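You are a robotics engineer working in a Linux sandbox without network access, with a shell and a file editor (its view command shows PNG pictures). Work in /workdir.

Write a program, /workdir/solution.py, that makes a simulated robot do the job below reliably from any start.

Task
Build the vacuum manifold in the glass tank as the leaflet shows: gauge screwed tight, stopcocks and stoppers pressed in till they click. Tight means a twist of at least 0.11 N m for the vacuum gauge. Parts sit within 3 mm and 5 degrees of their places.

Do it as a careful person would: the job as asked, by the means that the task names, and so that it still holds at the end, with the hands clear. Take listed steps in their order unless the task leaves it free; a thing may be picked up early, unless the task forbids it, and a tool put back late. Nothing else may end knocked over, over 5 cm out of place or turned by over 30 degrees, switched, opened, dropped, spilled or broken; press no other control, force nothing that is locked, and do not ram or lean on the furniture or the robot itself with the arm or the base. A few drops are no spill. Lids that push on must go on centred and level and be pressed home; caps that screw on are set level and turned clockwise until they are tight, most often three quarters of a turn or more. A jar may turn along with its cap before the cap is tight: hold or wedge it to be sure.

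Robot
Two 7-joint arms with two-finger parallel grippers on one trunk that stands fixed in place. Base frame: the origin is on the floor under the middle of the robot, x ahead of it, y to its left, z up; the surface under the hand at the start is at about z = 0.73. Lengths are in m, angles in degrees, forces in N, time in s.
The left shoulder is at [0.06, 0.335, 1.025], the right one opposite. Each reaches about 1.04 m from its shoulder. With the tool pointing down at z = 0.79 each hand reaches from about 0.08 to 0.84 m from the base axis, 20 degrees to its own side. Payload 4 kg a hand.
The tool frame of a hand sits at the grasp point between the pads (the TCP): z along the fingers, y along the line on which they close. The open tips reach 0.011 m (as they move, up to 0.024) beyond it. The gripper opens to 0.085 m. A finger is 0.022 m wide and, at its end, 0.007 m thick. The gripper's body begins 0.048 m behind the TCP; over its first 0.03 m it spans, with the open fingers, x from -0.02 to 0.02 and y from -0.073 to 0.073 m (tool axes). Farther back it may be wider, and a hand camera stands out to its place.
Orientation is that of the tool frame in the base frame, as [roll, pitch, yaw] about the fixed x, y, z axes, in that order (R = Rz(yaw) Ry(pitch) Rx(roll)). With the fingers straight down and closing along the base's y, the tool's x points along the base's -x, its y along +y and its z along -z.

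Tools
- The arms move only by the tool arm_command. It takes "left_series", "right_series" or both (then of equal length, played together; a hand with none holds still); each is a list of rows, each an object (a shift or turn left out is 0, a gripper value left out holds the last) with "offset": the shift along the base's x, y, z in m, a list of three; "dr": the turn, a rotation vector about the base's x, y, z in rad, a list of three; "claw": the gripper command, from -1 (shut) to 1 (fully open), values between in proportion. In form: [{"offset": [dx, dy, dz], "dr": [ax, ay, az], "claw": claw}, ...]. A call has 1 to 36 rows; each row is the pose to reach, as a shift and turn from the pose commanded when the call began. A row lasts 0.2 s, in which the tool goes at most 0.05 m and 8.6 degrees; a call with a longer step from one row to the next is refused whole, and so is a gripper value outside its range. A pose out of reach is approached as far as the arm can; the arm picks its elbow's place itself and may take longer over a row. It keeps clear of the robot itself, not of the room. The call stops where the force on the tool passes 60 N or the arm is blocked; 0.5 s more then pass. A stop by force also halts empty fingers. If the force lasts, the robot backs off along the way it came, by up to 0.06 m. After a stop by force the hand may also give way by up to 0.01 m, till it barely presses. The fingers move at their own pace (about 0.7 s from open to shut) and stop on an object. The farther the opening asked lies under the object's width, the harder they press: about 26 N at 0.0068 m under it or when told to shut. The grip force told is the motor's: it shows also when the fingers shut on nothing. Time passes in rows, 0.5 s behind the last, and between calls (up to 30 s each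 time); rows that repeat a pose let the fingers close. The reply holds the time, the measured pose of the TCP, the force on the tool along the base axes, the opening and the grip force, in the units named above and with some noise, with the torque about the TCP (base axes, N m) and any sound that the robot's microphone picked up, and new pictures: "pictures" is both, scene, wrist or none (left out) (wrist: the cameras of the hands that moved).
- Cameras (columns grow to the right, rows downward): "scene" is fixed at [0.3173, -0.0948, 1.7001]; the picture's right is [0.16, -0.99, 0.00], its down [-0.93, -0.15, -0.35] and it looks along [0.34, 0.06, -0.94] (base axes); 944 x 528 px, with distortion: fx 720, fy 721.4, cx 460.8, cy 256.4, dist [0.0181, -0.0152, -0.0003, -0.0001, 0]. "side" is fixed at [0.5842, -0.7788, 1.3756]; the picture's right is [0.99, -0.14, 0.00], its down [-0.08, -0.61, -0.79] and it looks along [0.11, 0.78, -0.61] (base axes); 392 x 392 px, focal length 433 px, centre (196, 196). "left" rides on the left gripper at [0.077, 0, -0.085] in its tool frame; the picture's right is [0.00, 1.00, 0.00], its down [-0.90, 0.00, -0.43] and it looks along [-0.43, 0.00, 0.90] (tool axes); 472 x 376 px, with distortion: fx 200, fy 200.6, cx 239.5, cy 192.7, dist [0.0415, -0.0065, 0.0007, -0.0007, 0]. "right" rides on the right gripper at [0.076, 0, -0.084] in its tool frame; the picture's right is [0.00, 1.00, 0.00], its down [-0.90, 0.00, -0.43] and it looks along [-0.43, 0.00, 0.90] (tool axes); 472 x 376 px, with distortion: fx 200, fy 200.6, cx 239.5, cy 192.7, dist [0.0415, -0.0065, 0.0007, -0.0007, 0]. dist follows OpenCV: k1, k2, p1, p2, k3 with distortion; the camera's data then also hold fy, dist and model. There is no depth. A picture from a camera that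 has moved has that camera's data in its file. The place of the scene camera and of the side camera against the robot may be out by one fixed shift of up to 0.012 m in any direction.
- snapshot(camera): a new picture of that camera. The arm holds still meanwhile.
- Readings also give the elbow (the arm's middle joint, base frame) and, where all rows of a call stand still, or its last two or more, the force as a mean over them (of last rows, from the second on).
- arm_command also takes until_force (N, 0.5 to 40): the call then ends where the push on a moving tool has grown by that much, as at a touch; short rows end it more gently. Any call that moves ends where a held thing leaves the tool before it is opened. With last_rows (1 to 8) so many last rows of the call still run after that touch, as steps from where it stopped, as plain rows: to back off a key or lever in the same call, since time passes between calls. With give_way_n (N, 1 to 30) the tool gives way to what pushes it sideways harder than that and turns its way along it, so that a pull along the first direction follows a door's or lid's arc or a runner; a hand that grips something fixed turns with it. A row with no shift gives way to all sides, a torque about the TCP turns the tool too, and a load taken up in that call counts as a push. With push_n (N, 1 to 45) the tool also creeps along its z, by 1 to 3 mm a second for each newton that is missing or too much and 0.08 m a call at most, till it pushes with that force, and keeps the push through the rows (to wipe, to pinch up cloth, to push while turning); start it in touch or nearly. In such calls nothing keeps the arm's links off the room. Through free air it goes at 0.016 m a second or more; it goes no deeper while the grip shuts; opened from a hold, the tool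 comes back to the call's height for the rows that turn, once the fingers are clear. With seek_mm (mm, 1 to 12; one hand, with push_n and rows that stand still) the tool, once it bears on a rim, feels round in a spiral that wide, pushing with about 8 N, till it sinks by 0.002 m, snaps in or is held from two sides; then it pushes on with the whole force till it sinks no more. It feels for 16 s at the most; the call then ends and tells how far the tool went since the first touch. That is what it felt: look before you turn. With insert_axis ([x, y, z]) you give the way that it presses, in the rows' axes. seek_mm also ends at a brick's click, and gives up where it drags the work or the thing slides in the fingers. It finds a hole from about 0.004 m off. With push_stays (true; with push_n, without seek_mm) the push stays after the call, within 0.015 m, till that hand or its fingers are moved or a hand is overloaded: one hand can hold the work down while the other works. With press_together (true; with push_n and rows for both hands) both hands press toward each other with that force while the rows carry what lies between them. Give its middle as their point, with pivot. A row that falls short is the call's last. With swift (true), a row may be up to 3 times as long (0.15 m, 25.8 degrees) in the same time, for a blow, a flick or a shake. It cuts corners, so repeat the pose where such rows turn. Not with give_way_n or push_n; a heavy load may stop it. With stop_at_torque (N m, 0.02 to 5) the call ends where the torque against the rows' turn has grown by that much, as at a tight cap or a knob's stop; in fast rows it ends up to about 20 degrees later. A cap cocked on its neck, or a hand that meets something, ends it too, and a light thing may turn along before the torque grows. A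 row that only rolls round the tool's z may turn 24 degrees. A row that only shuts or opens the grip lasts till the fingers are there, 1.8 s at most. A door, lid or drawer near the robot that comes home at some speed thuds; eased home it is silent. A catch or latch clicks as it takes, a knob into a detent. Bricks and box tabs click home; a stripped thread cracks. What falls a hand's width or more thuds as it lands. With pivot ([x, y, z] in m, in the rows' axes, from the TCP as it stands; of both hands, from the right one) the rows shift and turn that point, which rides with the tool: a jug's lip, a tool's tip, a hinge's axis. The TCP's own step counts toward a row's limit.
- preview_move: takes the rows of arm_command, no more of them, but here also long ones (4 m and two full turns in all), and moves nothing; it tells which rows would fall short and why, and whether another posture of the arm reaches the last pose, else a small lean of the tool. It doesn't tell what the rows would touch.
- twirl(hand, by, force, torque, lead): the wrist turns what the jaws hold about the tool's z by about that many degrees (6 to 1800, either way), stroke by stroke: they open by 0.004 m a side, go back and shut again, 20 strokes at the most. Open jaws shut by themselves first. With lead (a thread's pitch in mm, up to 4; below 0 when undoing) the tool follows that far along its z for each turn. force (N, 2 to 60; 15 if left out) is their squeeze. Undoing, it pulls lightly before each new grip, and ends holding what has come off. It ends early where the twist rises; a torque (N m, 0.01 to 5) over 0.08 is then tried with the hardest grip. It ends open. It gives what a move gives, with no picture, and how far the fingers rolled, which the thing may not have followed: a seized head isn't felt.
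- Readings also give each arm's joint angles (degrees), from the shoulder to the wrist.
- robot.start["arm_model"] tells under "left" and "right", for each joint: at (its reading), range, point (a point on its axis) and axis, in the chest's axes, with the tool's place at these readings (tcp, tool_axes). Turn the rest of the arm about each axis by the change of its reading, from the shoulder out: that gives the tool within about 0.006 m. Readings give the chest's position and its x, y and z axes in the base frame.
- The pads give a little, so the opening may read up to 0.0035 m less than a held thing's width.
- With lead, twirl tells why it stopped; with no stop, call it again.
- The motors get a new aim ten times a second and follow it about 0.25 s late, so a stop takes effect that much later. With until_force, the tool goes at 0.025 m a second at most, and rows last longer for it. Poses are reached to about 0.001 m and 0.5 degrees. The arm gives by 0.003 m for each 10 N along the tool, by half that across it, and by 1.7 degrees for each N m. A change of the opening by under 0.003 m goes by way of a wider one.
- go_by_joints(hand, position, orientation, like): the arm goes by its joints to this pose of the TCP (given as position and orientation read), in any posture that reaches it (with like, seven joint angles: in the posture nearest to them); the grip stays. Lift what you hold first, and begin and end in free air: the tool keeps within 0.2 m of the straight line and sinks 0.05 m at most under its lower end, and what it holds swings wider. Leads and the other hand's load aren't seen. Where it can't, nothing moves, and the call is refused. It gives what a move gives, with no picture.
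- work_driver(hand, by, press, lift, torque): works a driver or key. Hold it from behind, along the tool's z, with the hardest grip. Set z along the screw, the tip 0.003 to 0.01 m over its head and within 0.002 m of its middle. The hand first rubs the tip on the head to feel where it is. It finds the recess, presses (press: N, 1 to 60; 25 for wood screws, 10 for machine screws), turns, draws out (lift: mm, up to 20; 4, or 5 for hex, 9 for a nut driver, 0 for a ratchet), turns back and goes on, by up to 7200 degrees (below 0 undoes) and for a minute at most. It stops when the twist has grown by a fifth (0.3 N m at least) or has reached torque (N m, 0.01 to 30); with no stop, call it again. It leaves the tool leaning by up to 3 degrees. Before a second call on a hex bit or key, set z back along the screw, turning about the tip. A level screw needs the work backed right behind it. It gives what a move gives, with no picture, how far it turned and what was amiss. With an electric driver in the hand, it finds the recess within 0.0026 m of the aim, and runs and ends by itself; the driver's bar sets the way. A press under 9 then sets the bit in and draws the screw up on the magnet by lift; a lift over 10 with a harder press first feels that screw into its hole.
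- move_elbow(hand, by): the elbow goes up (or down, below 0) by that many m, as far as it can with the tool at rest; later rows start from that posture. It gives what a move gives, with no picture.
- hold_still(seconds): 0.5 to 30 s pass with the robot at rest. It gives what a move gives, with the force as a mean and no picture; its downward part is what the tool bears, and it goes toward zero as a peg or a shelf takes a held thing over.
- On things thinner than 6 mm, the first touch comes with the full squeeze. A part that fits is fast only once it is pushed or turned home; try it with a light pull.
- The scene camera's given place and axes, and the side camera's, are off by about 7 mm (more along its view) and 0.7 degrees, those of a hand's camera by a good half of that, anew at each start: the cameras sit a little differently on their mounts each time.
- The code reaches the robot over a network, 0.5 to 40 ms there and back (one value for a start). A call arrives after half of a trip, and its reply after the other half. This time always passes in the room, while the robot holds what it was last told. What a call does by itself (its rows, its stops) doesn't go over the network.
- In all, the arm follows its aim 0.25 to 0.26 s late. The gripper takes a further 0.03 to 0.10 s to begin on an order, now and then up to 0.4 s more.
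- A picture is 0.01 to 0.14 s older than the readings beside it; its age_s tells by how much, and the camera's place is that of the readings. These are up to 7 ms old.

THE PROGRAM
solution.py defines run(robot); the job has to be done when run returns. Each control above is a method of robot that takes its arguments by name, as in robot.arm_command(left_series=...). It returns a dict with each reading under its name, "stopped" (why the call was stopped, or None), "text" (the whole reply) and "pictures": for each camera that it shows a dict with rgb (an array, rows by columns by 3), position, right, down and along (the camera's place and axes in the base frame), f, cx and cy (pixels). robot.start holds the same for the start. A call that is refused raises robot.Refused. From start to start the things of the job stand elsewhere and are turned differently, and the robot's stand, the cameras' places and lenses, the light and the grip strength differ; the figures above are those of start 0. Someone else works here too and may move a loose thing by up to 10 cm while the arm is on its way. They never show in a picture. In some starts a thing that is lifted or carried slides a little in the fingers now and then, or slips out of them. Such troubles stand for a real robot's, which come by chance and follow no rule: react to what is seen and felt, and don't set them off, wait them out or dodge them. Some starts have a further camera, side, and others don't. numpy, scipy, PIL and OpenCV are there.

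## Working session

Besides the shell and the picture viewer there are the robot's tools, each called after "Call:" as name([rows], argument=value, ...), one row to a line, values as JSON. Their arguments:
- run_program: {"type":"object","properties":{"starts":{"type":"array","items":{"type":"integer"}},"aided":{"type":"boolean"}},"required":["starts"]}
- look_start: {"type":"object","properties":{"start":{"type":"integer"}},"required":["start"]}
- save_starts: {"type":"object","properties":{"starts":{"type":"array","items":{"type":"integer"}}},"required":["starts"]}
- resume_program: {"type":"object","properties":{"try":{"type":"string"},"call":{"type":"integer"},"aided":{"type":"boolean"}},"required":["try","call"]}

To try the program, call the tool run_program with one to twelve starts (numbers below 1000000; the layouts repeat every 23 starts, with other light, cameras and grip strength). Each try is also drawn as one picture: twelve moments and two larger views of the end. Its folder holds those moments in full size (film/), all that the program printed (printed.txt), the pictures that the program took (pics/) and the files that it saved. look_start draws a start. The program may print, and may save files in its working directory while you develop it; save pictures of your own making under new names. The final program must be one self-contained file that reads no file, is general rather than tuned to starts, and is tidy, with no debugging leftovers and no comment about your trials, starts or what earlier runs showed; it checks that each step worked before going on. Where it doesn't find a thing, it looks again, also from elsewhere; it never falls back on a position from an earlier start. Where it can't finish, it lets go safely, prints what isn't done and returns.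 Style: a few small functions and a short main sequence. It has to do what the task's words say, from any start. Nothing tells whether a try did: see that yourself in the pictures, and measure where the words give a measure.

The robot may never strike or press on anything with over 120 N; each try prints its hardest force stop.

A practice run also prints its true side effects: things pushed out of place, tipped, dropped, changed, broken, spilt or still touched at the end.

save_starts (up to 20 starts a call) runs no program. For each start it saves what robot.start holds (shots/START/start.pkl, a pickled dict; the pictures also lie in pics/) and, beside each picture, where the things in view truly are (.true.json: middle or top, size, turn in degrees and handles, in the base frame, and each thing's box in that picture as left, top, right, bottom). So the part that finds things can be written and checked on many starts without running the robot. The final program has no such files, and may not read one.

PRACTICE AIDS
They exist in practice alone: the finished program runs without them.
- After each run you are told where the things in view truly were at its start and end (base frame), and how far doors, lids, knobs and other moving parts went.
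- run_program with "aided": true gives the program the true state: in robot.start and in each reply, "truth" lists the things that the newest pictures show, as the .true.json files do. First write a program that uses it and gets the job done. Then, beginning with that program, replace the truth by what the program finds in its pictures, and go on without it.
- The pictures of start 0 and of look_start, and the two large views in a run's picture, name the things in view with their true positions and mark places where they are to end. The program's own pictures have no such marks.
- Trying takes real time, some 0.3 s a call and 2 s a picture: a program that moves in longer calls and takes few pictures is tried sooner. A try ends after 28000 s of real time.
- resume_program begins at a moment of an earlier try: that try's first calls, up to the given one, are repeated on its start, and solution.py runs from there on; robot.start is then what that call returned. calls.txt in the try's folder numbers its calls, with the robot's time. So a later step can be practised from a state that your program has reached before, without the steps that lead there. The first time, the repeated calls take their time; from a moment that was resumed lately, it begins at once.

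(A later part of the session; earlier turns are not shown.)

```bash
cd /workdir/runs; f(){ awk -F'[][ ]' -v a=$2 -v b=$3 '($2>=a && $2<=b)' 047_start$1/log.txt | grep -E 'MOVE|hold|seen \*|dab|aim|TROUBLE|left [-0-9]|placed' | cut -c1-175 | sed 's/\[ */[/g; s/  */ /g'; echo; }; f 64 590 672; f 90 410 480; f 56 435 520
```

```text
[592 978] placed green 0.73 True [0.1 -0.2 0. ] [0. 0. 0.] T[0.2 0.4 0.1] tilt 0
[593 978] MOVE purple [839.8 328.1 764.9] 0 left 3.5 lean 16 open 41.4 41.4 to seat
[595 981] seen * purple 0.71 was 0.78 [0.1 0.3 0. ] 0.0 T[0.1 -0.4 0.1] tilt 0
[603 992] hold purple 0.66 change [-0.1 0. -0.1] [-0. -0.1 0. ] was T[0. -0.2 1.2] tilt 0 is T[0.1 -0.3 1.2] tilt 0
[603 992] seen * cover 0.79 was 0.88 [0.1 0.3 0. ] -0.3 T[-0.6 -0.1 0. ] tilt 0 dyaw 0.6
[605 994] hold purple 0.64 change [0.2 0. 0. ] [0. 0.2 0. ] was T[0.1 -0.3 1.1] tilt 0 is T[0.1 -0.3 1. ] tilt 0
[605 994] seen * cover 0.82 was 0.88 [2.1 -0.5 0. ] 1.5 T[-2.7 0.4 0. ] tilt 0 dyaw -0.9
[606 996] aim purple [670.3 -29.4 858. ] 2
[611 1002] dab 0 [-0.6 -0.6 -0.4] [0.3 0.1 -0. ]
[613 1004] dab 1 [0.9 0.9 -0.7] [-0.2 -0.1 0. ]
[617 1009] dab 2 [-0.2 0.1 -0.6] [-0.2 -0.1 0. ]
[621 1014] dab 3 [0.6 -0.1 -0.6] [-0.2 -0.1 0. ]
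[624 1018] dab 4 [-0.4 1.4 -0.6] [-0.2 -0.1 0. ]
[626 1020] dab 5 [0.5 -0.7 -0.4] [0. 0. 0.]
[628 1023] dab 6 [-1. -0.3 -0.6] [0.1 -0. 0.1]
[630 1026] dab 7 [-0.9 0.9 -0.6] [0.1 -0. 0.1]
[635 1032] dab 8 [-0.2 -2. -0.7] [0.1 0. 0.1]
[640 1038] dab 9 [1.7 -0.4 -0.7] [0.1 -0. 0.1]
[645 1043] dab 10 [1.3 -1.6 -0.5] [0.1 -0. 0.1]
[649 1049] dab 11 [0.4 0.1 -0.6] [0.1 -0. 0.1]
[649 1049] left 9.4 off [0.1 -0.5] 2
[650 1051] TROUBLE the purple did not go in
[652 1052] hold purple 0.64 change [-0.6 -0. -0.2] [0. -0.6 0. ] was T[-0.9 0.3 0.7] tilt 1 is T[-0.6 0.2 0.7] tilt 1
[652 1052] seen * cover 0.81 was 0.88 [1.1 0.6 0. ] 0.0 T[-3.8 -0.2 0. ] tilt 0 dyaw -0.9
[654 1054] hold purple 0.59 change [0.1 -0. -0. ] [-0. 0.1 0. ] was T[0.1 0.2 0.6] tilt 0 is T[0. 0.3 0.6] tilt 0
[654 1054] seen * cover 0.87 was 0.88 [-3.3 0. 0. ] -1.3 T[-0.5 -0.2 0. ] tilt 0 dyaw 0.4
[655 1056] aim purple [667.2 -28.8 858. ] 2
[659 1062] dab 0 [0.7 -0.5 -3.5] [-0.1 0.2 -0. ]
[660 1064] left -0.3 off [-0.2 -0.5] 2
[663 1066] placed purple 0.71 True [-0.2 -0.4 0. ] [0. 0. 0.] T[0. 0.2 0.1] tilt 0
[664 1066] MOVE yellow [546.8 352. 764.9] 0 left 4.2 lean 16 open 41.4 41.4 to seat
[666 1070] seen * yellow 0.87 was 0.85 [-0.3 0.3 0. ] 0.0 T[0.5 -0.3 0.1] tilt 0

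[410 708] seen * green 0.83 was 0.78 [0.2 -0.6 0. ] 0.0 T[-0.9 -0. 0.1] tilt 0
[418 719] hold green 0.82 change [-0.2 0. -0. ] [-0. -0.3 0. ] was T[-0.2 0.4 -0. ] tilt 0 is T[-0.2 0.3 -0. ] tilt 0
[418 719] seen * cover 1.0 was 0.78 [-0.3 -0. 0. ] 0.2 T[-0.1 0.5 0. ] tilt 0 dyaw -0.2
[420 722] hold green 0.69 change [-0.1 0. -0. ] [-0. -0.1 0. ] was T[0.6 0.8 0.7] tilt 0 is T[0.6 0.8 0.7] tilt 0
[420 722] seen * cover 0.97 was 0.78 [0.1 0.6 0. ] 0.0 T[-0.2 -0.1 0. ] tilt 0 dyaw -0.3
[421 724] aim green [652. 157.1 858. ] 2
[424 727] dab 0 [-0.7 0.4 -0.2] [0.1 -0.2 0.2]
[426 730] dab 1 [0.7 0.2 -1.1] [-0. -0.2 0.2]
[428 733] dab 2 [0.1 -0. -0.8] [-0.4 0.1 0. ]
[433 739] dab 3 [0.2 -0.2 -0.9] [0.2 0.1 0. ]
[436 743] dab 4 [0.3 -0.7 -0.5] [-0.5 0.1 -0.4]
[438 746] dab 5 [0.1 0.8 -0.5] [0.2 0.1 0.1]
[443 751] dab 6 [-1.1 -1.3 0.2] [-0.1 0.1 0. ]
[445 754] dab 7 [1.4 0.4 -1.3] [0.2 -0.3 -0.4]
[448 758] dab 8 [-1.4 -0.7 -0.1] [0.1 -0. -0.2]
[453 763] dab 9 [1.4 -1.6 -0.1] [-0.1 0.1 0.1]
[455 766] dab 10 [-0.6 1.4 -0.1] [0.3 -0.3 -0.4]
[459 771] dab 11 [1. 0.4 -0.8] [0.3 -0.2 -0.4]
[459 771] left 9.2 off [0.1 -1.4] 2
[460 772] TROUBLE the green did not go in
[462 774] hold green 0.87 change [-0. 0. -0.] [-0. -0. 0.] was T[0.1 0.3 0.6] tilt 0 is T[0.1 0.3 0.5] tilt 0
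[462 774] seen * cover 1.0 was 0.78 [0. -0.3 0. ] -0.1 T[-0.2 0.2 0. ] tilt 0 dyaw -0.2
[464 776] hold green 0.66 change [0. -0. -0.] [-0. -0. 0.] was T[0.4 0.4 0.1] tilt 1 is T[0.4 0.4 0.1] tilt 1
[464 776] seen * cover 0.97 was 0.78 [0. 0.1 0. ] -0.0 T[-0.2 0.1 0. ] tilt 0 dyaw -0.2
[465 778] aim green [652.1 156.9 858. ] 2
[470 784] dab 0 [0.2 -0.6 -4.1] [-0.1 -0.1 0.4]
[471 786] left 0.2 off [-0.3 -0.1] 2
[474 789] placed green 0.78 True [-0.3 -0.2 0. ] [0. 0. 0.] T[0.2 0.4 0.1] tilt 0
[475 789] MOVE purple [509.8 260.4 764.9] 0 left 0.6 lean 0 open 41.4 41.4 to seat
[477 792] seen * purple 0.93 was 0.79 [-0.2 0.1 0. ] 0.0 T[0.4 0.5 0.1] tilt 0
[479 794] seen * purple 0.9 was 0.79 [-0.3 -0.4 0. ] 0.0 T[0.7 0.9 0.1] tilt 0

[442 723] hold green 0.34 slid 0.69 2.3 TAKEN change [0.2 -0.1 -2.2] [-0. 0. -0.] was T[-0.3 0.7 2.9] tilt 1 is T[-0.3 0.6 0.6] tilt 1
[442 723] seen * cover 0.95 was 0.8 [0. -0.6 0. ] -0.1 T[-0.4 0.8 0. ] tilt 0 dyaw -0.1
[444 726] hold green 0.66 change [0.2 -0.1 0. ] [-0. 0.2 0. ] was T[-0. 0.4 0.3] tilt 0 is T[-0.1 0.5 0.2] tilt 0
[444 726] seen * cover 0.95 was 0.8 [0.6 0.1 0. ] -0.1 T[-1. 0.8 0. ] tilt 0 dyaw -0.0
[445 728] aim green [619.9 48.3 858. ] 0
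[450 734] dab 0 [0.2 -0.2 -0.7] [-0.2 0. -0. ]
[455 739] dab 1 [-0. 0.8 -0.9] [0.2 -0. 0.1]
[459 744] dab 2 [-0.6 -0.3 -0.4] [0.3 0.1 0.1]
[464 750] dab 3 [0.1 -0.4 -0.7] [-0.2 0.1 0.1]
[468 754] dab 4 [1.7 1.1 -0.1] [0.3 0.1 0.1]
[473 760] dab 5 [-2. 1.1 -0. ] [-0.2 0. 0.1]
[477 765] dab 6 [0.6 0. -0.6] [-0.2 0.1 0.1]
[479 767] dab 7 [-1. 0.6 -0. ] [-0.2 0.1 0.1]
[484 773] dab 8 [0.6 -0.8 -0.4] [0.3 0.1 0.1]
[489 778] dab 9 [-0.8 -1.4 -0. ] [-0.2 0. 0.1]
[491 781] dab 10 [0.5 0.8 -1.3] [0.2 -0. 0.1]
[495 785] dab 11 [1.8 0.8 -0.1] [-0. 0.1 0.2]
[495 785] left 9.9 off [-0.5 1.9] 0
[496 787] TROUBLE the green did not go in
[498 788] hold green 0.78 change [-0.1 -0. -0. ] [-0. -0.1 -0. ] was T[0. 0.5 0.3] tilt 0 is T[0. 0.5 0.3] tilt 0
[498 788] seen * cover 0.94 was 0.8 [-0.2 0.1 0. ] -0.0 T[-0.8 0.7 0. ] tilt 0 dyaw 0.0
[500 790] hold green 0.67 change [0.2 -0. 0. ] [0. 0.1 0. ] was T[0.3 0.4 0.6] tilt 0 is T[0.2 0.4 0.6] tilt 0
[500 790] seen * cover 0.93 was 0.8 [-0.3 0.5 0. ] 0.2 T[-0.5 0.1 0. ] tilt 0 dyaw -0.2
[501 792] aim green [619.5 48.9 858. ] 0
[506 798] dab 0 [0.1 0.5 -4.5] [-0.1 0.1 0. ]
[507 801] left -0.0 off [-0.1 0. ] 0
[510 804] placed green 0.8 True [-0.2 -0.2 0. ] [0. 0. 0.] T[-0.4 0.3 0.1] tilt 0
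[511 804] MOVE purple [733.9 185.1 764.9] 0 left 0.7 lean 0 open 41.4 41.4 to seat
[513 807] seen * purple 0.79 was 0.7 [0.1 0.1 0. ] 0.0 T[-0. -0.2 0.1] tilt 0
[515 811] seen * purple 0.88 was 0.7 [-0.3 -0.3 0. ] 0.0 T[0.3 0.1 0.1] tilt 0
```

```bash
cd /workdir; ls; ls runs | tail -5; wc -l src/*.py; cat dev/final.py; cat dev/build.sh
```

```text
__pycache__
dev
final_candidate.py
pics
runs
shots
solution.py
src
start0
047_start72
047_start74
047_start78
047_start89
047_start90
    94 src/a_head.py
   281 src/b_model.py
   202 src/c_view.py
   262 src/d_find.py
    92 src/e_room.py
   209 src/f_arm.py
   232 src/g_look.py
   205 src/h_plan.py
   277 src/i_act.py
   234 src/j_job.py
  2088 total
"""Tidy build: src without the log lines."""
import glob, re, ast
text = ''.join(open(f).read() for f in sorted(glob.glob('/workdir/src/[a-y]_*.py')))
lines = [l for l in text.split('\n') if not re.match(r'\s*(if .*: )?log\(', l)]
text = '\n'.join(lines)
assert 'tdiff' not in text and not re.search(r'(?<![\w.])log\(', text)
ast.parse(text)
open('/workdir/final_candidate.py', 'w').write(text)
print(len(lines), 'lines; longest', max(map(len, lines)), '; over 125:', sum(len(l) > 125 for l in lines))
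#!/bin/bash
cd /workdir; cat src/[a-y]_*.py dev/debug.py dev/$1.py > solution.py; python3 -m py_compile solution.py && wc -l solution.py
```

```bash
cd /workdir; cat src/i_act.py
```

```text
# ---------------------------------------------------------------- picking and placing

DOWNWARD, WARY = {'insert_axis': [0, 0, -1]}, {'until_force': 7}
PRESS = {'rack': 3, 'gasket': 5, 'cover': 8, 'gauge': 4}
LEEWAY = {'gasket': 1.7, 'cover': 1.2, 'gauge': 2.5, 'tube': 5, 'rack': 9, 'cartridge': 3.5}
CLICKS = ('stopcock', 'stopper')
EDGING = [(-2.5, -1.5, 2.5, 3, 6), (-2.5, -1.5, -3, 3, 6), (1.5, -1.5, -3, 3, 6), (1.5, -1.5, -3, 0, 6),
          (1.5, 1.5, -3, 0, 6), (1.5, 1.5, -3.5, 0, 0), (0.5, 0.5, -5, 0, 0)]
CROSS = np.array([0 * X, X, -X, 0 * X, Y, -Y, 0 * X])
DAB, THREAD, TIGHT = np.array([3, -4]), 3, 0.22


def hover(bench, arm, focus, where, height, opening=None):
    """Come down to this height over where(), a pose that follows the thing in focus, and look at it."""
    def tips():
        return apply(where(), Z * 20)

    tall = max([OVERHEAD] + [t.skin[:, 2].max() for t in bench.others(arm.load)[1:]
                             if norm((t.middle - tips())[:2]) < 120 + t.shape.radius])
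    outline = apply(where(), arm.outline())
    safe = max(tall + 12 - outline[:, 2].min(), min(bench.room.depth(outline, 0), 250))
    bench.travel(arm, arm.shaft(where(), 0, max(safe, height))[-1], opening)
    bench.check(arm, tips(), focus)
    if safe > height + 15:
        arm.go(arm.shaft(where(), safe, height), 20, **WARY)
        bench.check(arm, tips(), focus)


def grip(move, thing):
    """Shut the fingers on the thing, which thereby comes to their middle and squares up with them."""
    arm = move.arm
    arm.grip(0)
    if not GRIPS[thing.kind].width - 4.5 < arm.opening < move.width + 2:
        let_go(arm, move.opening, 30)
        raise Trouble(f'the fingers did not shut on the {thing.kind} as they should', thing)
    shift, turning = gap(frame(), inv(thing.pose @ move.grasp) @ arm.pose)
    arm.load, arm.hold = thing, inv(move.grasp @ frame(shift * [1, 0, 1], turn(turning * Y)))


def let_go(arm, opening, rise):
    """Open the fingers, less far if they meet something, and draw the hand up."""
    arm.load = None
    arm.grip(opening)
    if arm.opening < opening - 1.5:
        arm.grip(arm.opening - 2)
    arm.rise(rise)


def landmark(bench, thing):
    """What best shows where a thing is, and the thing's pose on that: for a glass tube it is its stand."""
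    stand = bench.the('tube stand')
    for home in homes(stand, 'tube') if stand and thing.kind == 'tube' else ():
        if norm(apply(stand.pose @ home, thing.shape.middle) - thing.middle) < 7:
            return stand, frame(home[:3, 3], stand.pose[:3, :3].T @ thing.pose[:3, :3])
    return thing, frame()


def take(bench, thing, move):
    """Come down on the thing and grip it."""
    arm, planned = move.arm, thing.pose
    focus, offset = landmark(bench, thing)
    clear = thing.skin[:, 2].max() - apply(thing.pose @ move.grasp, hand_shape(round(move.opening)).skin)[:, 2].min()
    hover(bench, arm, focus, lambda: focus.pose @ offset @ move.grasp, clear + 15, move.opening)
    thing.pose = focus.pose @ offset
    if norm(gap(planned, thing.pose)[0]) > 5 or norm(gap(planned, thing.pose)[1]) > 20:
        raise Trouble(f'the {thing.kind} stands a little otherwise than planned for')
    tool = thing.pose @ move.grasp
    arm.go(arm.shaft(tool, arm.pose[2, 3] - tool[2, 3], clear + 3), 12)
    arm.settle(shifted(tool, Z * (clear + 3)), 1)
    if arm.follow([tool], 4, until_force=4) and arm.pose[2, 3] > tool[2, 3] + 2:
        arm.rise(clear + 10)
        raise Trouble(f'the fingers met something on their way to the {thing.kind}', thing)
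    arm.settle(tool)
    grip(move, thing)


def sound_out(arm, seat, spin):
    """Touch the cover beside the seat with the load's foot, which tells how far the load has slid in the fingers."""
    tool = seat.goal @ frame([0, 9, seat.depth - 0.5]) @ spin @ inv(arm.hold)
    arm.go([shifted(tool, Z * 7)], 8, **WARY)
    if arm.follow([shifted(tool, -Z * 4)], 1, until_force=2.5):
        log('   sounded', round((arm.pose - tool)[2, 3], 1))
        arm.hold = shifted(arm.hold, arm.pose[2, :3] * (tool - arm.pose)[2, 3])
    arm.rise(4)


def shorten_grip(move):
    """Rest the gasket askew on the tank's rim and grip it anew with the very tips, which then clear the rim."""
    arm, gasket = move.arm, move.arm.load
    rest = move.seat.goal @ frame(Z * move.seat.depth, turn(Z * 12)) @ move.spin
    above, below = shifted(rest @ inv(arm.hold), np.outer((6, -6), Z))
    arm.go([above], 8, **WARY)
    arm.follow([below], 1, until_force=2.5)
    arm.load, gasket.pose = None, shifted(rest, (arm.pose - above)[:3, 3] * [1, 1, 0])
    arm.grip(move.width + 10)
    tool = shifted(arm.pose, Z * (rest[2, 3] + 6.5 - apply(arm.pose, hand_shape(move.width).skin)[:, 2].min()))
    arm.go([tool], 3)
    arm.settle(tool)
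    grip(move._replace(grasp=inv(gasket.pose) @ tool), gasket)
    arm.rise(5)


def dab_in(arm, seat, spin):
    """Get the foot of a small part into the seat: bring it down lightly where the hole is likeliest, till it sinks."""
    spots = lattice(spread(-3, 3, 0.25), spread(-3, 3, 0.25), [0])
    odds = np.exp(-1.5 * norm(spots))
    for attempt in range(12):
        above, below = seat.goal @ frame(spots[np.argmax(odds)] + np.outer(seat.depth + DAB, Z)) @ spin @ inv(arm.hold)
        arm.go([above], 8, **({} if attempt else WARY))
        arm.settle(above, 0.5)
        arm.follow([below], 1, until_force=2.5)
        foot = local(seat.goal, arm.load.pose[:3, 3]) - Z * seat.depth
        log('   dab', attempt, foot, gap(seat.goal @ spin, arm.load.pose)[1])
        if foot[2] < -2:
            return True
        odds *= 1 - (0.8 if foot[2] > -1 else 0.3) * np.exp(-(norm((spots - foot)[:, :2]) / 0.9) ** 2)
    return False


def edge_in(arm, seat, spin):
    """Get the foot of a long part into the seat, one end first and then one side; else the other way round."""
    skin = arm.load.shape.skin
    corner = skin[skin[:, 2] < 0.1].max(0)
    way = np.array([frame(corner + [x, y, seat.depth + z], turn([-roll, pitch, 0])) @ frame(-corner)
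                    for x, y, z, pitch, roll in EDGING])
    ways = [seat.goal @ flip @ way @ flip @ spin @ inv(arm.hold) for flip in (frame(), frame(axes=turn(Z * 180)))]
    for first, *rest in sorted(ways, key=lambda poses: max(arm.strain(poses).max(), 0.7)):
        arm.go([first], 8, **WARY)
        arm.settle(first, 1)
        arm.follow(rest, 1, until_force=15)
        log('   edge', local(seat.goal, arm.load.pose[:3, 3]) - Z * seat.depth, gap(seat.goal @ spin, arm.load.pose)[1])
        if local(seat.goal, arm.load.pose[:3, 3])[2] < seat.depth - 2:
            return True
    return False


def press(arm, force):
    arm.command([arm.pose] * 6, push_n=force, give_way_n=1, **DOWNWARD)


def press_to_click(arm, clicks):
    """Press till so many things in all have clicked in; on a cartridge only lightly, or its stopcock pops out."""
    for force in (4, 7, 12) if arm.load.kind == 'stopcock' else (3,):
        if arm.clicks < clicks:
            press(arm, force)


def lower(arm, seat, spin):
    """Lower the load into the seat and press it home. Returns how much is left to go."""
    tool, clicks = seat.goal @ spin @ inv(arm.hold), arm.clicks + (seat.final and seat.kind in CLICKS)
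    drop = seat.drop * (seat.kind != 'gasket')

    def left():
        return arm.pose[2, 3] - tool[2, 3]

    if not seat.depth:
        arm.settle(shifted(tool, Z * 2.5))
    if not seat.depth or (dab_in if arm.load.shape.small else edge_in)(arm, seat, spin):
        line = shifted(arm.pose, -Z * left()) if arm.load.shape.small else tool
        for _ in range(5):
            before = left()
            for height, step in (drop + 4, 5), (drop or (-2 if seat.depth else -8), 1.2):
                if left() > height + step:
                    arm.follow([shifted(line, Z * height)], step, until_force=2.5 if arm.load.shape.small else 4)
            if seat.final and seat.kind in PRESS:
                press(arm, PRESS[seat.kind])
            if left() < drop + 2 or left() > before - 2:
                break
        press_to_click(arm, clicks)
    for reach in (2, 3.5) * (seat.final and seat.kind in ('gasket', 'cover')):
        if left() > 0.7:
            arm.command(paced(shifted(arm.pose, CROSS @ seat.goal[:3, :3].T * reach), reach / 3), push_n=3, **DOWNWARD)
            press(arm, PRESS[seat.kind])
    return left() - drop


def best_outlook(arm, pose, base):
    """The shift of the hand that lets its camera see most of the base, past the load."""
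    shifts = np.concatenate([heading(np.arange(0, 360, 30)) * far for far in (60, 100)])
    points = apply(base.pose, base.shape.edges[:, 0])

    def seen(tool):
        camera = tool @ arm.camera.on_hand
        clear = ~hidden(camera[:3, 3], points, [Thing(arm.load.kind, tool @ arm.hold)])
        return np.mean(arm.camera.sees(arm.camera.pixels(points, camera)) * clear) - ramp(arm.strain(tool), 0.7, 1)

    return max(shifts, key=lambda shift: seen(shifted(pose, shift)) - norm(shift) / 500)


def place(bench, move):
    """Put the load in the move's seat and let go of it."""
    arm, seat, thing, base = move.arm, move.seat, move.arm.load, move.seat.footing

    def tool():
        return seat.goal @ move.spin @ inv(arm.hold)

    aside = best_outlook(arm, shifted(tool(), Z * (seat.depth + 30)), base) if base and not thing.shape.small else 0 * Z
    hover(bench, arm, base, lambda: shifted(tool(), aside), seat.depth + 30)
    arm.go([shifted(tool(), Z * max(arm.pose[2, 3] - tool()[2, 3], seat.depth + 10)), shifted(tool(), Z * (seat.depth + 6))], 15, **WARY)
    if seat.final and seat.kind == 'gauge':
        sound_out(arm, seat, move.spin)
    if seat.final and seat.kind == 'gasket':
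        shorten_grip(move)
    log('   aim', thing.kind, seat.goal[:3, 3], arm.clicks)
    clicks, left = arm.clicks, lower(arm, seat, move.spin)
    log('   left', round(left, 1), 'off', (arm.pose - tool())[:2, 3], arm.clicks)
    if arm.clicks <= clicks and (seat.final and seat.kind == 'stopcock' or left > (LEEWAY.get(family(thing.kind), 2) if seat.depth else 8)):
        arm.rise(seat.depth + 10 - min(left, seat.depth), 4)
        raise Trouble(f'the {thing.kind} did not go in')
    thing.pose = shifted(seat.goal @ move.spin, (arm.pose - tool())[:3, 3] * [1, 1, 0] * (not base))
    if seat.final:
        seat.thing, thing.seat, thing.pose = thing, seat, seat.goal
    let_go(arm, move.release, seat.drop + 45)


def reseat(bench, move, clicks):
    """Grip a fitted part again, turn it to where it belongs and press till all that popped out has clicked in."""
    arm, part = move.arm, move.seat.thing
    take(bench, part, move)
    if part.kind == 'stopcock':
        arm.follow([turned(arm.pose, 1.1 * gap(part.pose, move.seat.goal)[1], part.pose[:3, 3])] * 2)
    if arm.clicks < clicks:
        arm.follow([shifted(arm.pose, -Z * 2)], 1, until_force=2)
    press_to_click(arm, clicks)
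    part.pose = move.seat.goal
    let_go(arm, move.release, 45)


def strokes(bench, gauge):
    """The arm and the poses of its hand, round the gauge clockwise, that make the longest stroke."""
    relief, best = Relief(bench.others(gauge), bench.wall), (0, None, None)
    for arm, lean in itertools.product(bench.arms, (0, 8, -8, 16, -16, 25, -25)):
        tool = frame(Z * 32, turn(Y * lean) @ DOWN) @ frame(Z * (7 - fingertip(38)))
        poses = frame(gauge.pose[:3, 3], turn(np.outer(np.arange(0, -720, -7.5), Z))) @ tool
        free = (arm.strain(shifted(poses, Z * 10)) < 0.8) & (relief.crowding(apply(poses, hand_shape(54).skin)) < 2)
        runs, count = ndimage.label(free)
        for run in (poses[runs == i + 1] for i in range(count)):
            best = max(best, (len(run) - abs(lean) / 2 - 4 * arm.parked, arm, run), key=lambda option: option[0])
    return best[1:]


def creep(arm, poses, axis):
    """Turn on in small steps; returns whether the twist about the upright axis came up to TIGHT."""
    def twist():
        return arm.torque[2] + np.cross(arm.pose[:3, 3] - axis, arm.force)[2] / 1000

    rest = twist()
    for pose in paced(poses, 10, 4):
        arm.command([frame([*pose[:2, 3], arm.pose[2, 3]], pose[:3, :3])] * 3, push_n=5, **DOWNWARD)
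        log('   twist', round(twist() - rest, 2))
        if twist() - rest > TIGHT:
            return True
    return False


def screw_in(bench, gauge):
    """Turn the gauge clockwise in strokes till the twist rises, and then slowly till it is tight."""
    arm, poses = strokes(bench, gauge)
    log('   stroke', arm.hand, len(poses), tilt(poses[0]))
    around, snug = inv(gauge.pose) @ poses, False
    hover(bench, arm, gauge.base, lambda: gauge.pose @ around[0], 30, 54)
    poses = gauge.pose @ around
    for _ in range(30):
        arm.go([poses[0]], 8)
        arm.settle(poses[0])
        arm.grip(0)
        if abs(arm.opening - GRIPS['gauge'].width) > 3:
            let_go(arm, 54, 40)
            raise Trouble('the fingers did not shut on the gauge as they should', bench.the('tank'))
        if snug and creep(arm, poses[:8], gauge.middle):
            return let_go(arm, 54, 40)
        snug = not snug and arm.follow(shifted(poses, Z * (arm.pose - poses[0])[2, 3]), push_n=5, stop_at_torque=0.15, **DOWNWARD)
        arm.grip(54)
        arm.go(poses[np.argmin(norm(gap(poses, arm.pose)[1]))::-1])
    raise Trouble('the gauge did not get tight')
```

```bash
cd /workdir; cat src/j_job.py; cat src/g_look.py
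```

```text
# ---------------------------------------------------------------- the job

def leaflet_seats(tank):
    """The seats of all parts, in the leaflet's order."""
    rack = Seat('rack', tank, frame(Z * 12), 84)
    tubes = [Seat('tube', rack, frame((x, 0, 4)), 42, 11) for x in sorted(PORTS, key=abs, reverse=True)]
    gasket = Seat('gasket', tank, frame(Z * 90), 6, 6)
    cover = Seat('cover', gasket, frame(Z * 6), 5)
    stopcocks = [Seat('stopcock', cover, frame((x, 0, 9)), 9) for x in PORTS]
    cartridges = [Seat(colour, cover, frame((x, 0, 32)), 10) for colour, x in zip(CARTRIDGES, PORTS)]
    stoppers = [Seat('stopper', below, frame(Z * 63), 7) for below in cartridges]
    return [rack, *tubes, gasket, cover, Seat('gauge', cover, frame(Z * 13), 5), *stopcocks, *cartridges, *stoppers]


def feasible(bench, thing, move):
    arm, start = move.arm, thing.pose @ move.grasp
    end, relief = shifted(move.seat.goal, Z * move.seat.drop) @ move.spin @ move.grasp, bench.relief(arm)
    bench.park(*[other for other in bench.arms if other is not arm])
    return arm.manages(np.r_[arm.route(start, relief), arm.route(end, relief, start)])


def best_move(bench, things, seat, later=(), direct=True):
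    """One of the things and the first move that takes it toward the seat, or to a rest if direct is false."""
    planners = [Planner(bench, thing, later) for thing in things]
    for detours in (0, 1, 2, 3)[not direct:1 + 3 * things[0].shape.small]:
        options = [(planner.thing, move) for planner in planners for move in
                   itertools.islice(planner.moves(seat, detours, direct) if detours < 3 else planner.pinches(), 5)]
        for thing, move in sorted(options, key=lambda option: option[1].cost):
            if (move.cost < 12 + 12 * detours or detours > 1 or not thing.shape.small) and feasible(bench, thing, move):
                log('MOVE', thing.kind, thing.middle, round(tilt(thing.pose)), move.arm.hand + 'PINCH%d' % move.width * (detours == 3), round(move.cost, 1), 'lean', round(180 - tilt(move.grasp)), 'open', move.opening, move.release, 'to', 'seat' if move.seat is seat else (move.seat.base and move.seat.base.kind, move.seat.goal[:3, 3], round(tilt(move.seat.goal))))
                return thing, move
    return things[0], None


def verify(bench, seats, views):
    """The parts in these seats as they are seen. One that does not show there is looked for elsewhere."""
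    def amiss(seat):
        return not (seen[seat].score > 0.35 and norm(gap(seat.goal, seen[seat].pose)[0]) < 3)

    seen = {seat: bench.refit(seat.thing, views) for seat in seats}
    for seat in seats:
        if amiss(seat) or not seen[seat].exact:
            shape = seat.thing.shape
            points = shape.skin[shape.colours == 'red'][::2] * [1, 1.1, 1] if seat.kind == 'stopcock' else shape.edges[::6, 0] + Z
            views = bench.look_over(apply(seat.goal, points), 1.5, 170, views=views)
            seen[seat] = bench.refit(seat.thing, views)
        log('   placed', seat.kind, round(seen[seat].score, 2), seen[seat].exact, *gap(seat.goal, seen[seat].pose), tdiff(seen[seat]))
        if amiss(seat) and seen[seat].score < 0.45:
            part = seat.thing
            if seen[seat].score < 0.2:
                seat.vacate()
            bench.look_for([part])
            if seat.thing:
                print(f'Not sure: a {seat.kind} does not show clearly in its place, nor anywhere else.')
    return list(seen.values())


def make_sure(bench, move, clicks):
    """See that the part just fitted sits right and that nothing has popped out; else press or turn it again."""
    arm, seat, part = move.arm, move.seat, move.seat.thing
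    for allowed in (2.5, 2.5, 3.5, 4, 4.5):
        seen, = verify(bench, [seat], [arm.view()])
        askew = part.kind == 'stopcock' and seen.exact and norm(gap(seen.pose, seat.goal)[1]) > allowed
        if not seat.thing or not askew and arm.clicks >= clicks:
            return
        part.pose = seen.pose
        others = itertools.islice(Planner(bench, part).moves(seat, 0), 8 * (part.kind == 'stopcock'))
        same = move._replace(grasp=move.spin @ move.grasp, opening=move.release)
        reseat(bench, next((other for other in others if other.arm is arm and feasible(bench, part, other)), same), clicks)
    print(f'Not done: a {part.kind} is not squarely clicked in.')


def carry(bench, thing, move):
    """Take the thing to the move's seat; if it will not go in, put it back."""
    arm, seat = move.arm, move.seat
    take(bench, thing, move)
    origin, clicks = Seat(thing.kind, None, thing.pose, sunk(thing, bench.things), final=False), arm.clicks
    arm.rise(origin.depth + 20)
    for attempt in range(4 if seat.base else 1):
        try:
            place(bench, move)
            break
        except Trouble as trouble:
            log('TROUBLE', trouble)
            if not arm.load:
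                raise
            bench.look_for(trouble.doubted or [bench.the('tank') if seat.final else seat.footing] * (attempt == 1))
    else:
        bench.blocked.append(seat.goal[:3, 3])
        place(bench, move._replace(seat=origin, spin=frame(), release=move.opening))
        raise Trouble(f'the {thing.kind} did not go in', thing)
    bench.confirmed.clear()
    if seat.final and seat.kind != 'tube':
        make_sure(bench, move, clicks + (seat.kind in CLICKS))
    elif not seat.final and (tilt(seat.goal) > 1 or not bench.refit(thing, [arm.view()]).score > 0.5):
        bench.inspect(thing)


def set_aside(bench, thing, seats):
    """Move a small part to where it is in nobody's way and can be fetched in its turn."""
    seat = next(seat for seat in seats if seat.kind == thing.kind and not seat.thing)
    later = [Thing(s.kind, s.goal) for s in seats[:seats.index(seat)] if not s.thing]
    same = sorted((t for t in bench.loose() if t.kind == thing.kind), key=lambda t: norm(t.middle - thing.middle))
    thing, move = best_move(bench, same[:1], seat, later, False) if same else (thing, None)
    if not move:
        raise Trouble(f'there is no way to move the {thing.kind} aside', thing)
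    carry(bench, thing, move)


def hemmed_in(bench, thing, seats):
    """Whether the part will be much harder to grip in its turn, with the manifold half built, than it is now."""
    last = max(i for i, seat in enumerate(seats) if seat.kind == thing.kind)
    earlier = [Thing(seat.kind, seat.goal) for seat in seats[:last]]
    gone = {t.kind for t in earlier} - {thing.kind}
    planner = Planner(bench, thing)
    then = Relief([t for t in planner.others if t.kind not in gone] + earlier, bench.wall)
    return np.min(planner.own + planner.table(thing.pose, then)) > np.clip(planner.pickups.min() + 2, 5.5, 20)


def overhanging(bench, thing):
    """The small parts that reach over a large one."""
    inner = apply(thing.pose, thing.shape.skin - thing.shape.normals * 1.5)
    return [other for other in bench.loose() if other is not thing and other.shape.small and not thing.shape.small
            and norm(other.middle - thing.middle) < 130 and Relief([other], 0).depth(inner, 0) > 0]


def neighbours(bench, thing):
    """The small parts round a thing, the nearest first."""
    away = {other: KDTree(thing.skin).query(other.middle)[0] for other in bench.loose()
            if other is not thing and other.shape.small and other.kind != 'tube'}
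    return sorted((other for other in away if away[other] < 70), key=away.get)


def advance(bench, seat, seats):
    """Make one move toward filling the seat."""
    things = [thing for thing in bench.loose() if thing.kind == seat.kind]
    if not things:
        raise Trouble(f'no {seat.kind} was found')
    obstacles = overhanging(bench, things[0])
    thing, move = (things[0], None) if obstacles else best_move(bench, things, seat)
    if move:
        return carry(bench, thing, move)
    for other in obstacles or neighbours(bench, thing):
        return set_aside(bench, other, seats)
    raise Trouble(f'there is no way to take the {seat.kind} to its place', thing)


def fill(bench, seat, seats):
    if seat.kind == 'gauge':
        bench.look_for()
    for _ in range(8):
        if not seat.thing:
            advance(bench, seat, seats)
    if not seat.thing:
        raise Trouble(f'the {seat.kind} did not reach its place')
    if seat.kind == 'gauge' and not seat.done:
        screw_in(bench, seat.thing)
        seat.offset = shifted(seat.offset, -Z * THREAD)
        seat.thing.pose = seat.goal
    seat.done = True


def persist(bench, step, *arguments, tries=6):
    """Try a step till it works, looking after each trouble for what may have moved."""
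    trouble = None
    for _ in range(tries):
        try:
            if trouble:
                bench.look_for(trouble.doubted)
            return step(bench, *arguments)
        except Trouble as error:
            trouble = error
            log('TROUBLE', trouble)
            free_hands(bench)
    raise trouble


def free_hands(bench):
    """Set down gently whatever a hand still holds."""
    for arm in bench.arms:
        with contextlib.suppress(Trouble):
            if arm.load and arm.load.seat:
                let_go(arm, arm.opening + 15, 45)
            elif arm.load:
                spot = next(Planner(bench, arm.load).free_spots(1), arm.load.middle)
                bench.travel(arm, shifted(arm.pose, spot - arm.load.middle + Z * 100))
                arm.unload()


def clear_the_way(bench, seats):
    """Set aside the small parts that the growing manifold would hem in, the easiest first."""
    parts = [thing for thing in bench.loose() if thing.shape.small and thing.kind != 'tube' and hemmed_in(bench, thing, seats)]
    for thing in sorted(parts, key=lambda part: Planner(bench, part).pickups.min()):
        with contextlib.suppress(Trouble):
            persist(bench, set_aside, thing, seats, tries=4)
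    bench.stirred = False


def last_look(bench, seats):
    tops = [seat for seat in seats if seat.kind == 'stopper' and seat.thing]
    verify(bench, tops, bench.look_over(np.concatenate([seat.thing.skin[::9] + Z for seat in tops]), 1, 200))


def assemble(bench, seats):
    """Fill the seats in their order, look over the finished manifold, and fit again what has come off."""
    for _ in range(3):
        for seat in seats:
            if bench.stirred:
                clear_the_way(bench, seats)
            if not (seat.thing and seat.done):
                persist(bench, fill, seat, seats)
        persist(bench, last_look, seats, tries=2)
        if all(seat.thing for seat in seats):
            return
    raise Trouble('a stopper did not stay in')


def run(robot):
    bench, seats = Bench(robot), []
    try:
        persist(bench, Bench.survey, tries=2)
        if not bench.the('tank'):
            raise Trouble('the tank was not found')
        seats = leaflet_seats(bench.the('tank'))
        assemble(bench, seats)
    except Exception as trouble:
        log(traceback.format_exc())
        free_hands(bench)
        print(f'Not finished: {trouble}. Not done:', ', '.join(s.kind for s in seats if not (s.thing and s.done)) or 'all')
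    for arm in bench.arms:
        with contextlib.suppress(Trouble):
            bench.park(arm)

# ---------------------------------------------------------------- looking round

OUTLOOKS = [((480, 230, 950), (0, 0, 0), 30), ((560, 40, 930), (20, 0, 0), 45), ((590, 100, 945), (22, -12, 0), 120),
            ((610, 50, 945), (36, 0, 0), 215), ((520, 130, 930), (10, 0, 0), 215), ((560, 100, 940), (20, 15, 0), 290)]
PARTS = ['tank', 'rack', 'gasket', 'cover', 'tube stand', 'parts stand', 'gauge', *CARTRIDGES,
         *['tube', 'stopcock', 'stopper'] * 4]
OVERHEAD = TABLE + 85


class Bench:
    """The two arms, and the things known on the table in front of them, the leaflet first."""

    def __init__(self, robot):
        self.arms = [Arm(robot, hand) for hand in HANDS]
        self.things, self.confirmed, self.blocked, self.stirred = [], set(), [], False
        self.wall, self.beside, self.room = TABLE, TABLE, None

    def the(self, kind):
        return next((thing for thing in self.things if thing.kind == kind), None)

    def loose(self):
        return [thing for thing in self.things[1:] if not thing.base and all(arm.load is not thing for arm in self.arms)]

    def others(self, *things):
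        return [thing for thing in self.things if thing not in things]

    def riders(self, thing):
        """The parts that have been fitted to a thing, and those fitted to them."""
        return [rider for part in self.things if part.base is thing for rider in (part, *self.riders(part))]

    def move(self, thing, pose):
        thing.pose = pose
        for rider in self.riders(thing):
            rider.pose = rider.seat.goal

    def missing(self):
        return list((Counter(PARTS) - Counter(thing.kind for thing in self.things)).elements())

    def relief(self, arm, floor=OVERHEAD):
        """What this arm has to pass over, with room for unknown things up to the floor."""
        hands = [other.body() for other in self.arms if other is not arm]
        return Relief(self.others(arm.load) + hands, np.maximum(self.beside, floor))

    def travel(self, arm, goal, opening=None):
        """Take the hand to the goal; the other hand makes way."""
        self.park(*[other for other in self.arms if other is not arm])
        if arm.awkward():
            self.park(arm)
        arm.go(arm.route(goal, self.relief(arm)), opening=opening)

    def park(self, arm):
        if not arm.parked:
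            goal = arm.stance(np.multiply(PARKING, (1, arm.side, 1)), 0 * Z, np.clip(165 - arm.joints[6], 60, 200))
            arm.follow(arm.route(goal, self.relief(arm)))
            arm.tidy_posture()
            arm.parked = True

    def first_look(self):
        """Views of the table from a few fixed, high poses; they tell how the cameras sit and where the leaflet is."""
        views = []
        for arm in self.arms:
            for place, lean, twist in OUTLOOKS:
                mirror = np.array([1, arm.side, 1])
                self.travel(arm, arm.stance(place * mirror, lean * mirror, twist))
                views.append(arm.view())
            arm.camera, tone = views[-1], usual_table_tone(views[-len(OUTLOOKS):])
            for view in views[-len(OUTLOOKS):]:
                view.tone = tone
        self.things = [find_leaflet(views, calibrate(views))]
        self.wall, self.beside = surroundings(self.things[0])
        self.room = Relief(self.things, self.beside)
        return views

    def viewpoints(self, arm, aims, distance, relief):
        """Poses of the hand, clear of everything, from which its camera has one of the aims in the middle."""
        leans = np.r_[[(0, 0)], lattice((22, 45), (-70, -35, 0, 35, 70))]
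        aim, lean, twist = lattice(range(len(aims)), range(len(leans)), (30, 80, 130, 180, 230, 290)).T
        lean = heading(bearing(aims[aim] - arm.shoulder) + leans[lean, 1]) * leans[lean, :1]
        sight = apply(arm.camera.on_hand, np.array([0, -0.2, 0.98]) * distance)
        poses = arm.stance(aims[aim], lean, twist) @ frame(-sight)
        rise = relief.depth(apply(poses, arm.outline()[::2])) + 15
        poses = shifted(poses, Z * np.maximum(rise, 0)[:, None])
        return poses[(arm.strain(poses) < 1) & (rise < 120)]

    def next_view(self, arms, points, need, earlier, distance, floor):
        """The arm and the pose whose view best adds to what the earlier ones show of the points."""
        some = np.random.default_rng(len(earlier)).choice(len(points), 10, p=need ** 2 / np.sum(need ** 2))
        aims = np.r_[[need @ points / need.sum()], points[some] if np.ptp(points, axis=0).max() > distance else points[:0]]
        eyes, options = np.array([view.eye for view in earlier] + [1e4 * Z]), []
        for arm in arms:
            poses = self.viewpoints(arm, aims, distance, self.relief(arm, floor))
            cameras = poses @ arm.camera.on_hand
            fresh = ramp(norm(cameras[:, None, :3, 3] - eyes).min(1), 0, distance / 2)
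            shift, turning = gap(arm.pose, poses) if len(poses) else (poses[:, 0], poses[:, 0])
            ease = 1 / (1 + norm(shift) / 2000 + norm(turning) / 700 + arm.strain(poses) / 10 + arm.parked / 4)
            gains = np.minimum(arm.camera.worth(points, distance, cameras) * fresh[:, None], need) * ease[:, None]
            blocks = self.things + [other.body() for other in self.arms if other is not arm and not other.parked]
            options += [(gains[i, ~hidden(cameras[i, :3, 3], points, blocks)].sum(), arm, poses[i])
                        for i in np.argsort(-gains.sum(1))[:30]]
        for gain, arm, pose in sorted(options, key=lambda option: -option[0])[:8]:
            if gain > 0.02 * len(points) and arm.manages(arm.route(pose, self.relief(arm))):
                return arm, pose
        return None, None

    def look_over(self, points, want, distance, floor=OVERHEAD, views=()):
        """Add views, from about this distance, till each point has been seen from as many sides as wanted."""
        views, arms = list(views), [arm for arm in self.arms if not arm.load]
        for arm in self.arms:
            if arm.load:
                self.park(arm)
        for _ in range(24):
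            seen = sum(view.worth(points, distance) * ~hidden(view.eye, points, self.things) for view in views)
            need = np.clip(want - seen + np.zeros(len(points)), 0, 1)
            arm, pose = self.next_view(arms, points, need, views, distance, floor) if need.mean() > 0.03 else (None, None)
            if not arm:
                break
            self.travel(arm, pose)
            views.append(arm.view())
        return views

    def find(self, views, points, small, doubted=()):
        """Find the doubted things and the missing ones, either the small or the large, round the points."""
        stale = [thing for thing in doubted if thing.shape.small == small]
        wanted = [kind for kind in self.missing() if SHAPES[kind].small == small] + [thing.kind for thing in stale]
        known = self.others(*[t for thing in doubted if thing.shape.small >= small for t in (thing, *self.riders(thing))])
        for new in Search(views, points, known).find(wanted) if wanted else ():
            old = min((t for t in stale if t.kind == new.kind), key=lambda t: norm(t.middle - new.middle), default=None)
            if new.kind == 'tank' and (new.pose[:3, 0] @ old.pose[:3, 0] < 0 if old else faces_back(new, views)):
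                new.pose = new.pose @ frame(axes=turn(Z * 180))
            log('   found', new.kind, new.middle, round(tilt(new.pose)), round(new.score, 2), old and gap(old.pose, new.pose)[0], tdiff(new))
            self.stirred |= not old or norm(old.middle - new.middle) > 5
            if old:
                stale.remove(old)
                self.update(old, new)
            else:
                self.things.append(new)
        self.things = self.others(*[thing for thing in stale if not (thing.seat or self.riders(thing))])

    def update(self, thing, seen):
        """Take in where a thing has been found. A fitted part counts as loose again if it is clearly elsewhere."""
        moved = norm(thing.middle - seen.middle)
        if moved < 3:
            self.confirmed.add(thing)
        if thing.seat and moved > 8 and seen.score > 0.6:
            thing.seat.vacate()
        if not thing.seat:
            thing.score, thing.inspected = seen.score, thing.inspected and moved < 3
            self.move(thing, seen.pose)

    def search(self, points, doubted, want, distance):
        """Look over the points afresh and find there the doubted things and whatever else is missing."""
        views = self.look_over(points, want, distance)
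        for small in (False, True) if views else ():
            self.find(views, points, small, doubted)

    def inspect(self, thing):
        """Look at a thing from nearby and settle anew what it is and how it lies."""
        self.search(thing.skin[::len(thing.skin) // 40] + Z, [thing], 1.3 if thing.shape.small else 0.8, 180)
        thing.inspected = True

    def inspect_doubtful(self):
        for thing in self.loose():
            if not thing.inspected and thing.kind != 'tube' and (thing.score < 0.55 or tilt(thing.pose) > 3):
                self.inspect(thing)

    def company(self, thing):
        """The thing and all that may have moved with it: the stand that it is in, and the parts on or near either."""
        stands = [t for t in self.things if t.kind in STANDS and support(thing.middle + Z * 100, [t]) > TABLE]
        return list({thing, *stands, *[t for t in self.loose() for large in (thing, *stands)
                                       if t.shape.small and norm(t.middle - large.middle) < large.shape.radius]})

    def suspect(self, thing):
        """The thing itself; for a hand that was stopped, what it may have met."""
        away = {other: KDTree(thing.skin).query(other.skin[::5])[0].min() for other in self.loose() if thing.kind == 'hand'}
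        return min((other for other in away if away[other] < 50), key=away.get, default=thing)

    def look_for(self, doubted=()):
        """Find things that are no longer where they were, and any other that is missing."""
        for thing in map(self.suspect, doubted):
            if thing in self.things:
                around = thing.middle * [1, 1, 0] + lattice(spread(-110, 110, 20), spread(-110, 110, 20), [TABLE + 20])
                self.search(around, self.company(thing), 1.7, 220)
        self.inspect_doubtful()
        for distance in (260, 190):
            if self.missing():
                self.search(table_points(self.things[0], 30), [t for t in self.loose() if t.score < 0.5], 2, distance)
                self.inspect_doubtful()

    def survey(self):
        views = self.first_look()
        points = table_points(self.things[0], 30)
        views = self.look_over(points, 3, 300, OVERHEAD + 35, views)
        for small in (False, True):
            self.find(views, points, small)
            refine(views, [thing for thing in self.loose() if thing.score > 0.5])
        log('mounts', *[arm.camera.mount for arm in self.arms])
        self.look_for()

    def showing(self, thing, views):
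        points, others = apply(thing.pose, thing.shape.edges[::3, 0]), self.others(thing)
        return [view for view in views if view.shows(points, others).mean() > 0.4]

    def refit(self, thing, views):
        """The thing where the views show it, with how clearly they do; not a number if they cannot tell."""
        seen, views = Thing(thing.kind, thing.pose), self.showing(thing, views)
        seen.score = np.nan
        if views:
            starts = [(shifted(thing.pose, way), slack_of(thing)) for way in (0 * Z, *3.5 * heading(np.arange(0, 360, 60)))]
            seen = best_fit(thing, starts, views, self.others(thing))
        follow_lever(seen, views, self.others(thing), slack_of(seen))
        return seen

    def check(self, arm, place, focus):
        """Take a picture, refit the load and the thing in focus to it, and see that the things round the place
        are still there."""
        view, doubted = arm.view(), []
        if arm.load:
            arm.watch_load(view)
        for thing in self.things[1:]:
            near = thing in self.loose() and thing.kind != 'tube' and norm((thing.middle - place)[:2]) < 110 + thing.shape.radius
            if thing is focus or near:
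                seen = self.refit(thing, [view])
                if thing is focus or seen.score < 0.4: log('   seen', '*' * (thing is focus), thing.kind, round(seen.score, 2), 'was', round(thing.score, 2), gap(thing.pose, seen.pose)[0], round(gap(thing.pose, seen.pose)[1][2], 1), tdiff(seen))
                jump = norm(seen.skin - thing.skin).max() * bool(arm.load)
                if seen.score < (0.3 - 0.1 * thing.shape.small if thing is not focus else 0.65 if jump > 3.5 else 0.35):
                    doubted += [self.the('tank') if thing.base else thing] * (thing not in self.confirmed)
                    self.confirmed |= {thing} if thing.base else set()
                elif thing is focus and seen.score > 0.75 * (1.5 < jump <= 3.5):
                    self.move(thing, seen.pose)
        if doubted:
            raise Trouble(f'the {doubted[0].kind} was not where it had been', *doubted)
```

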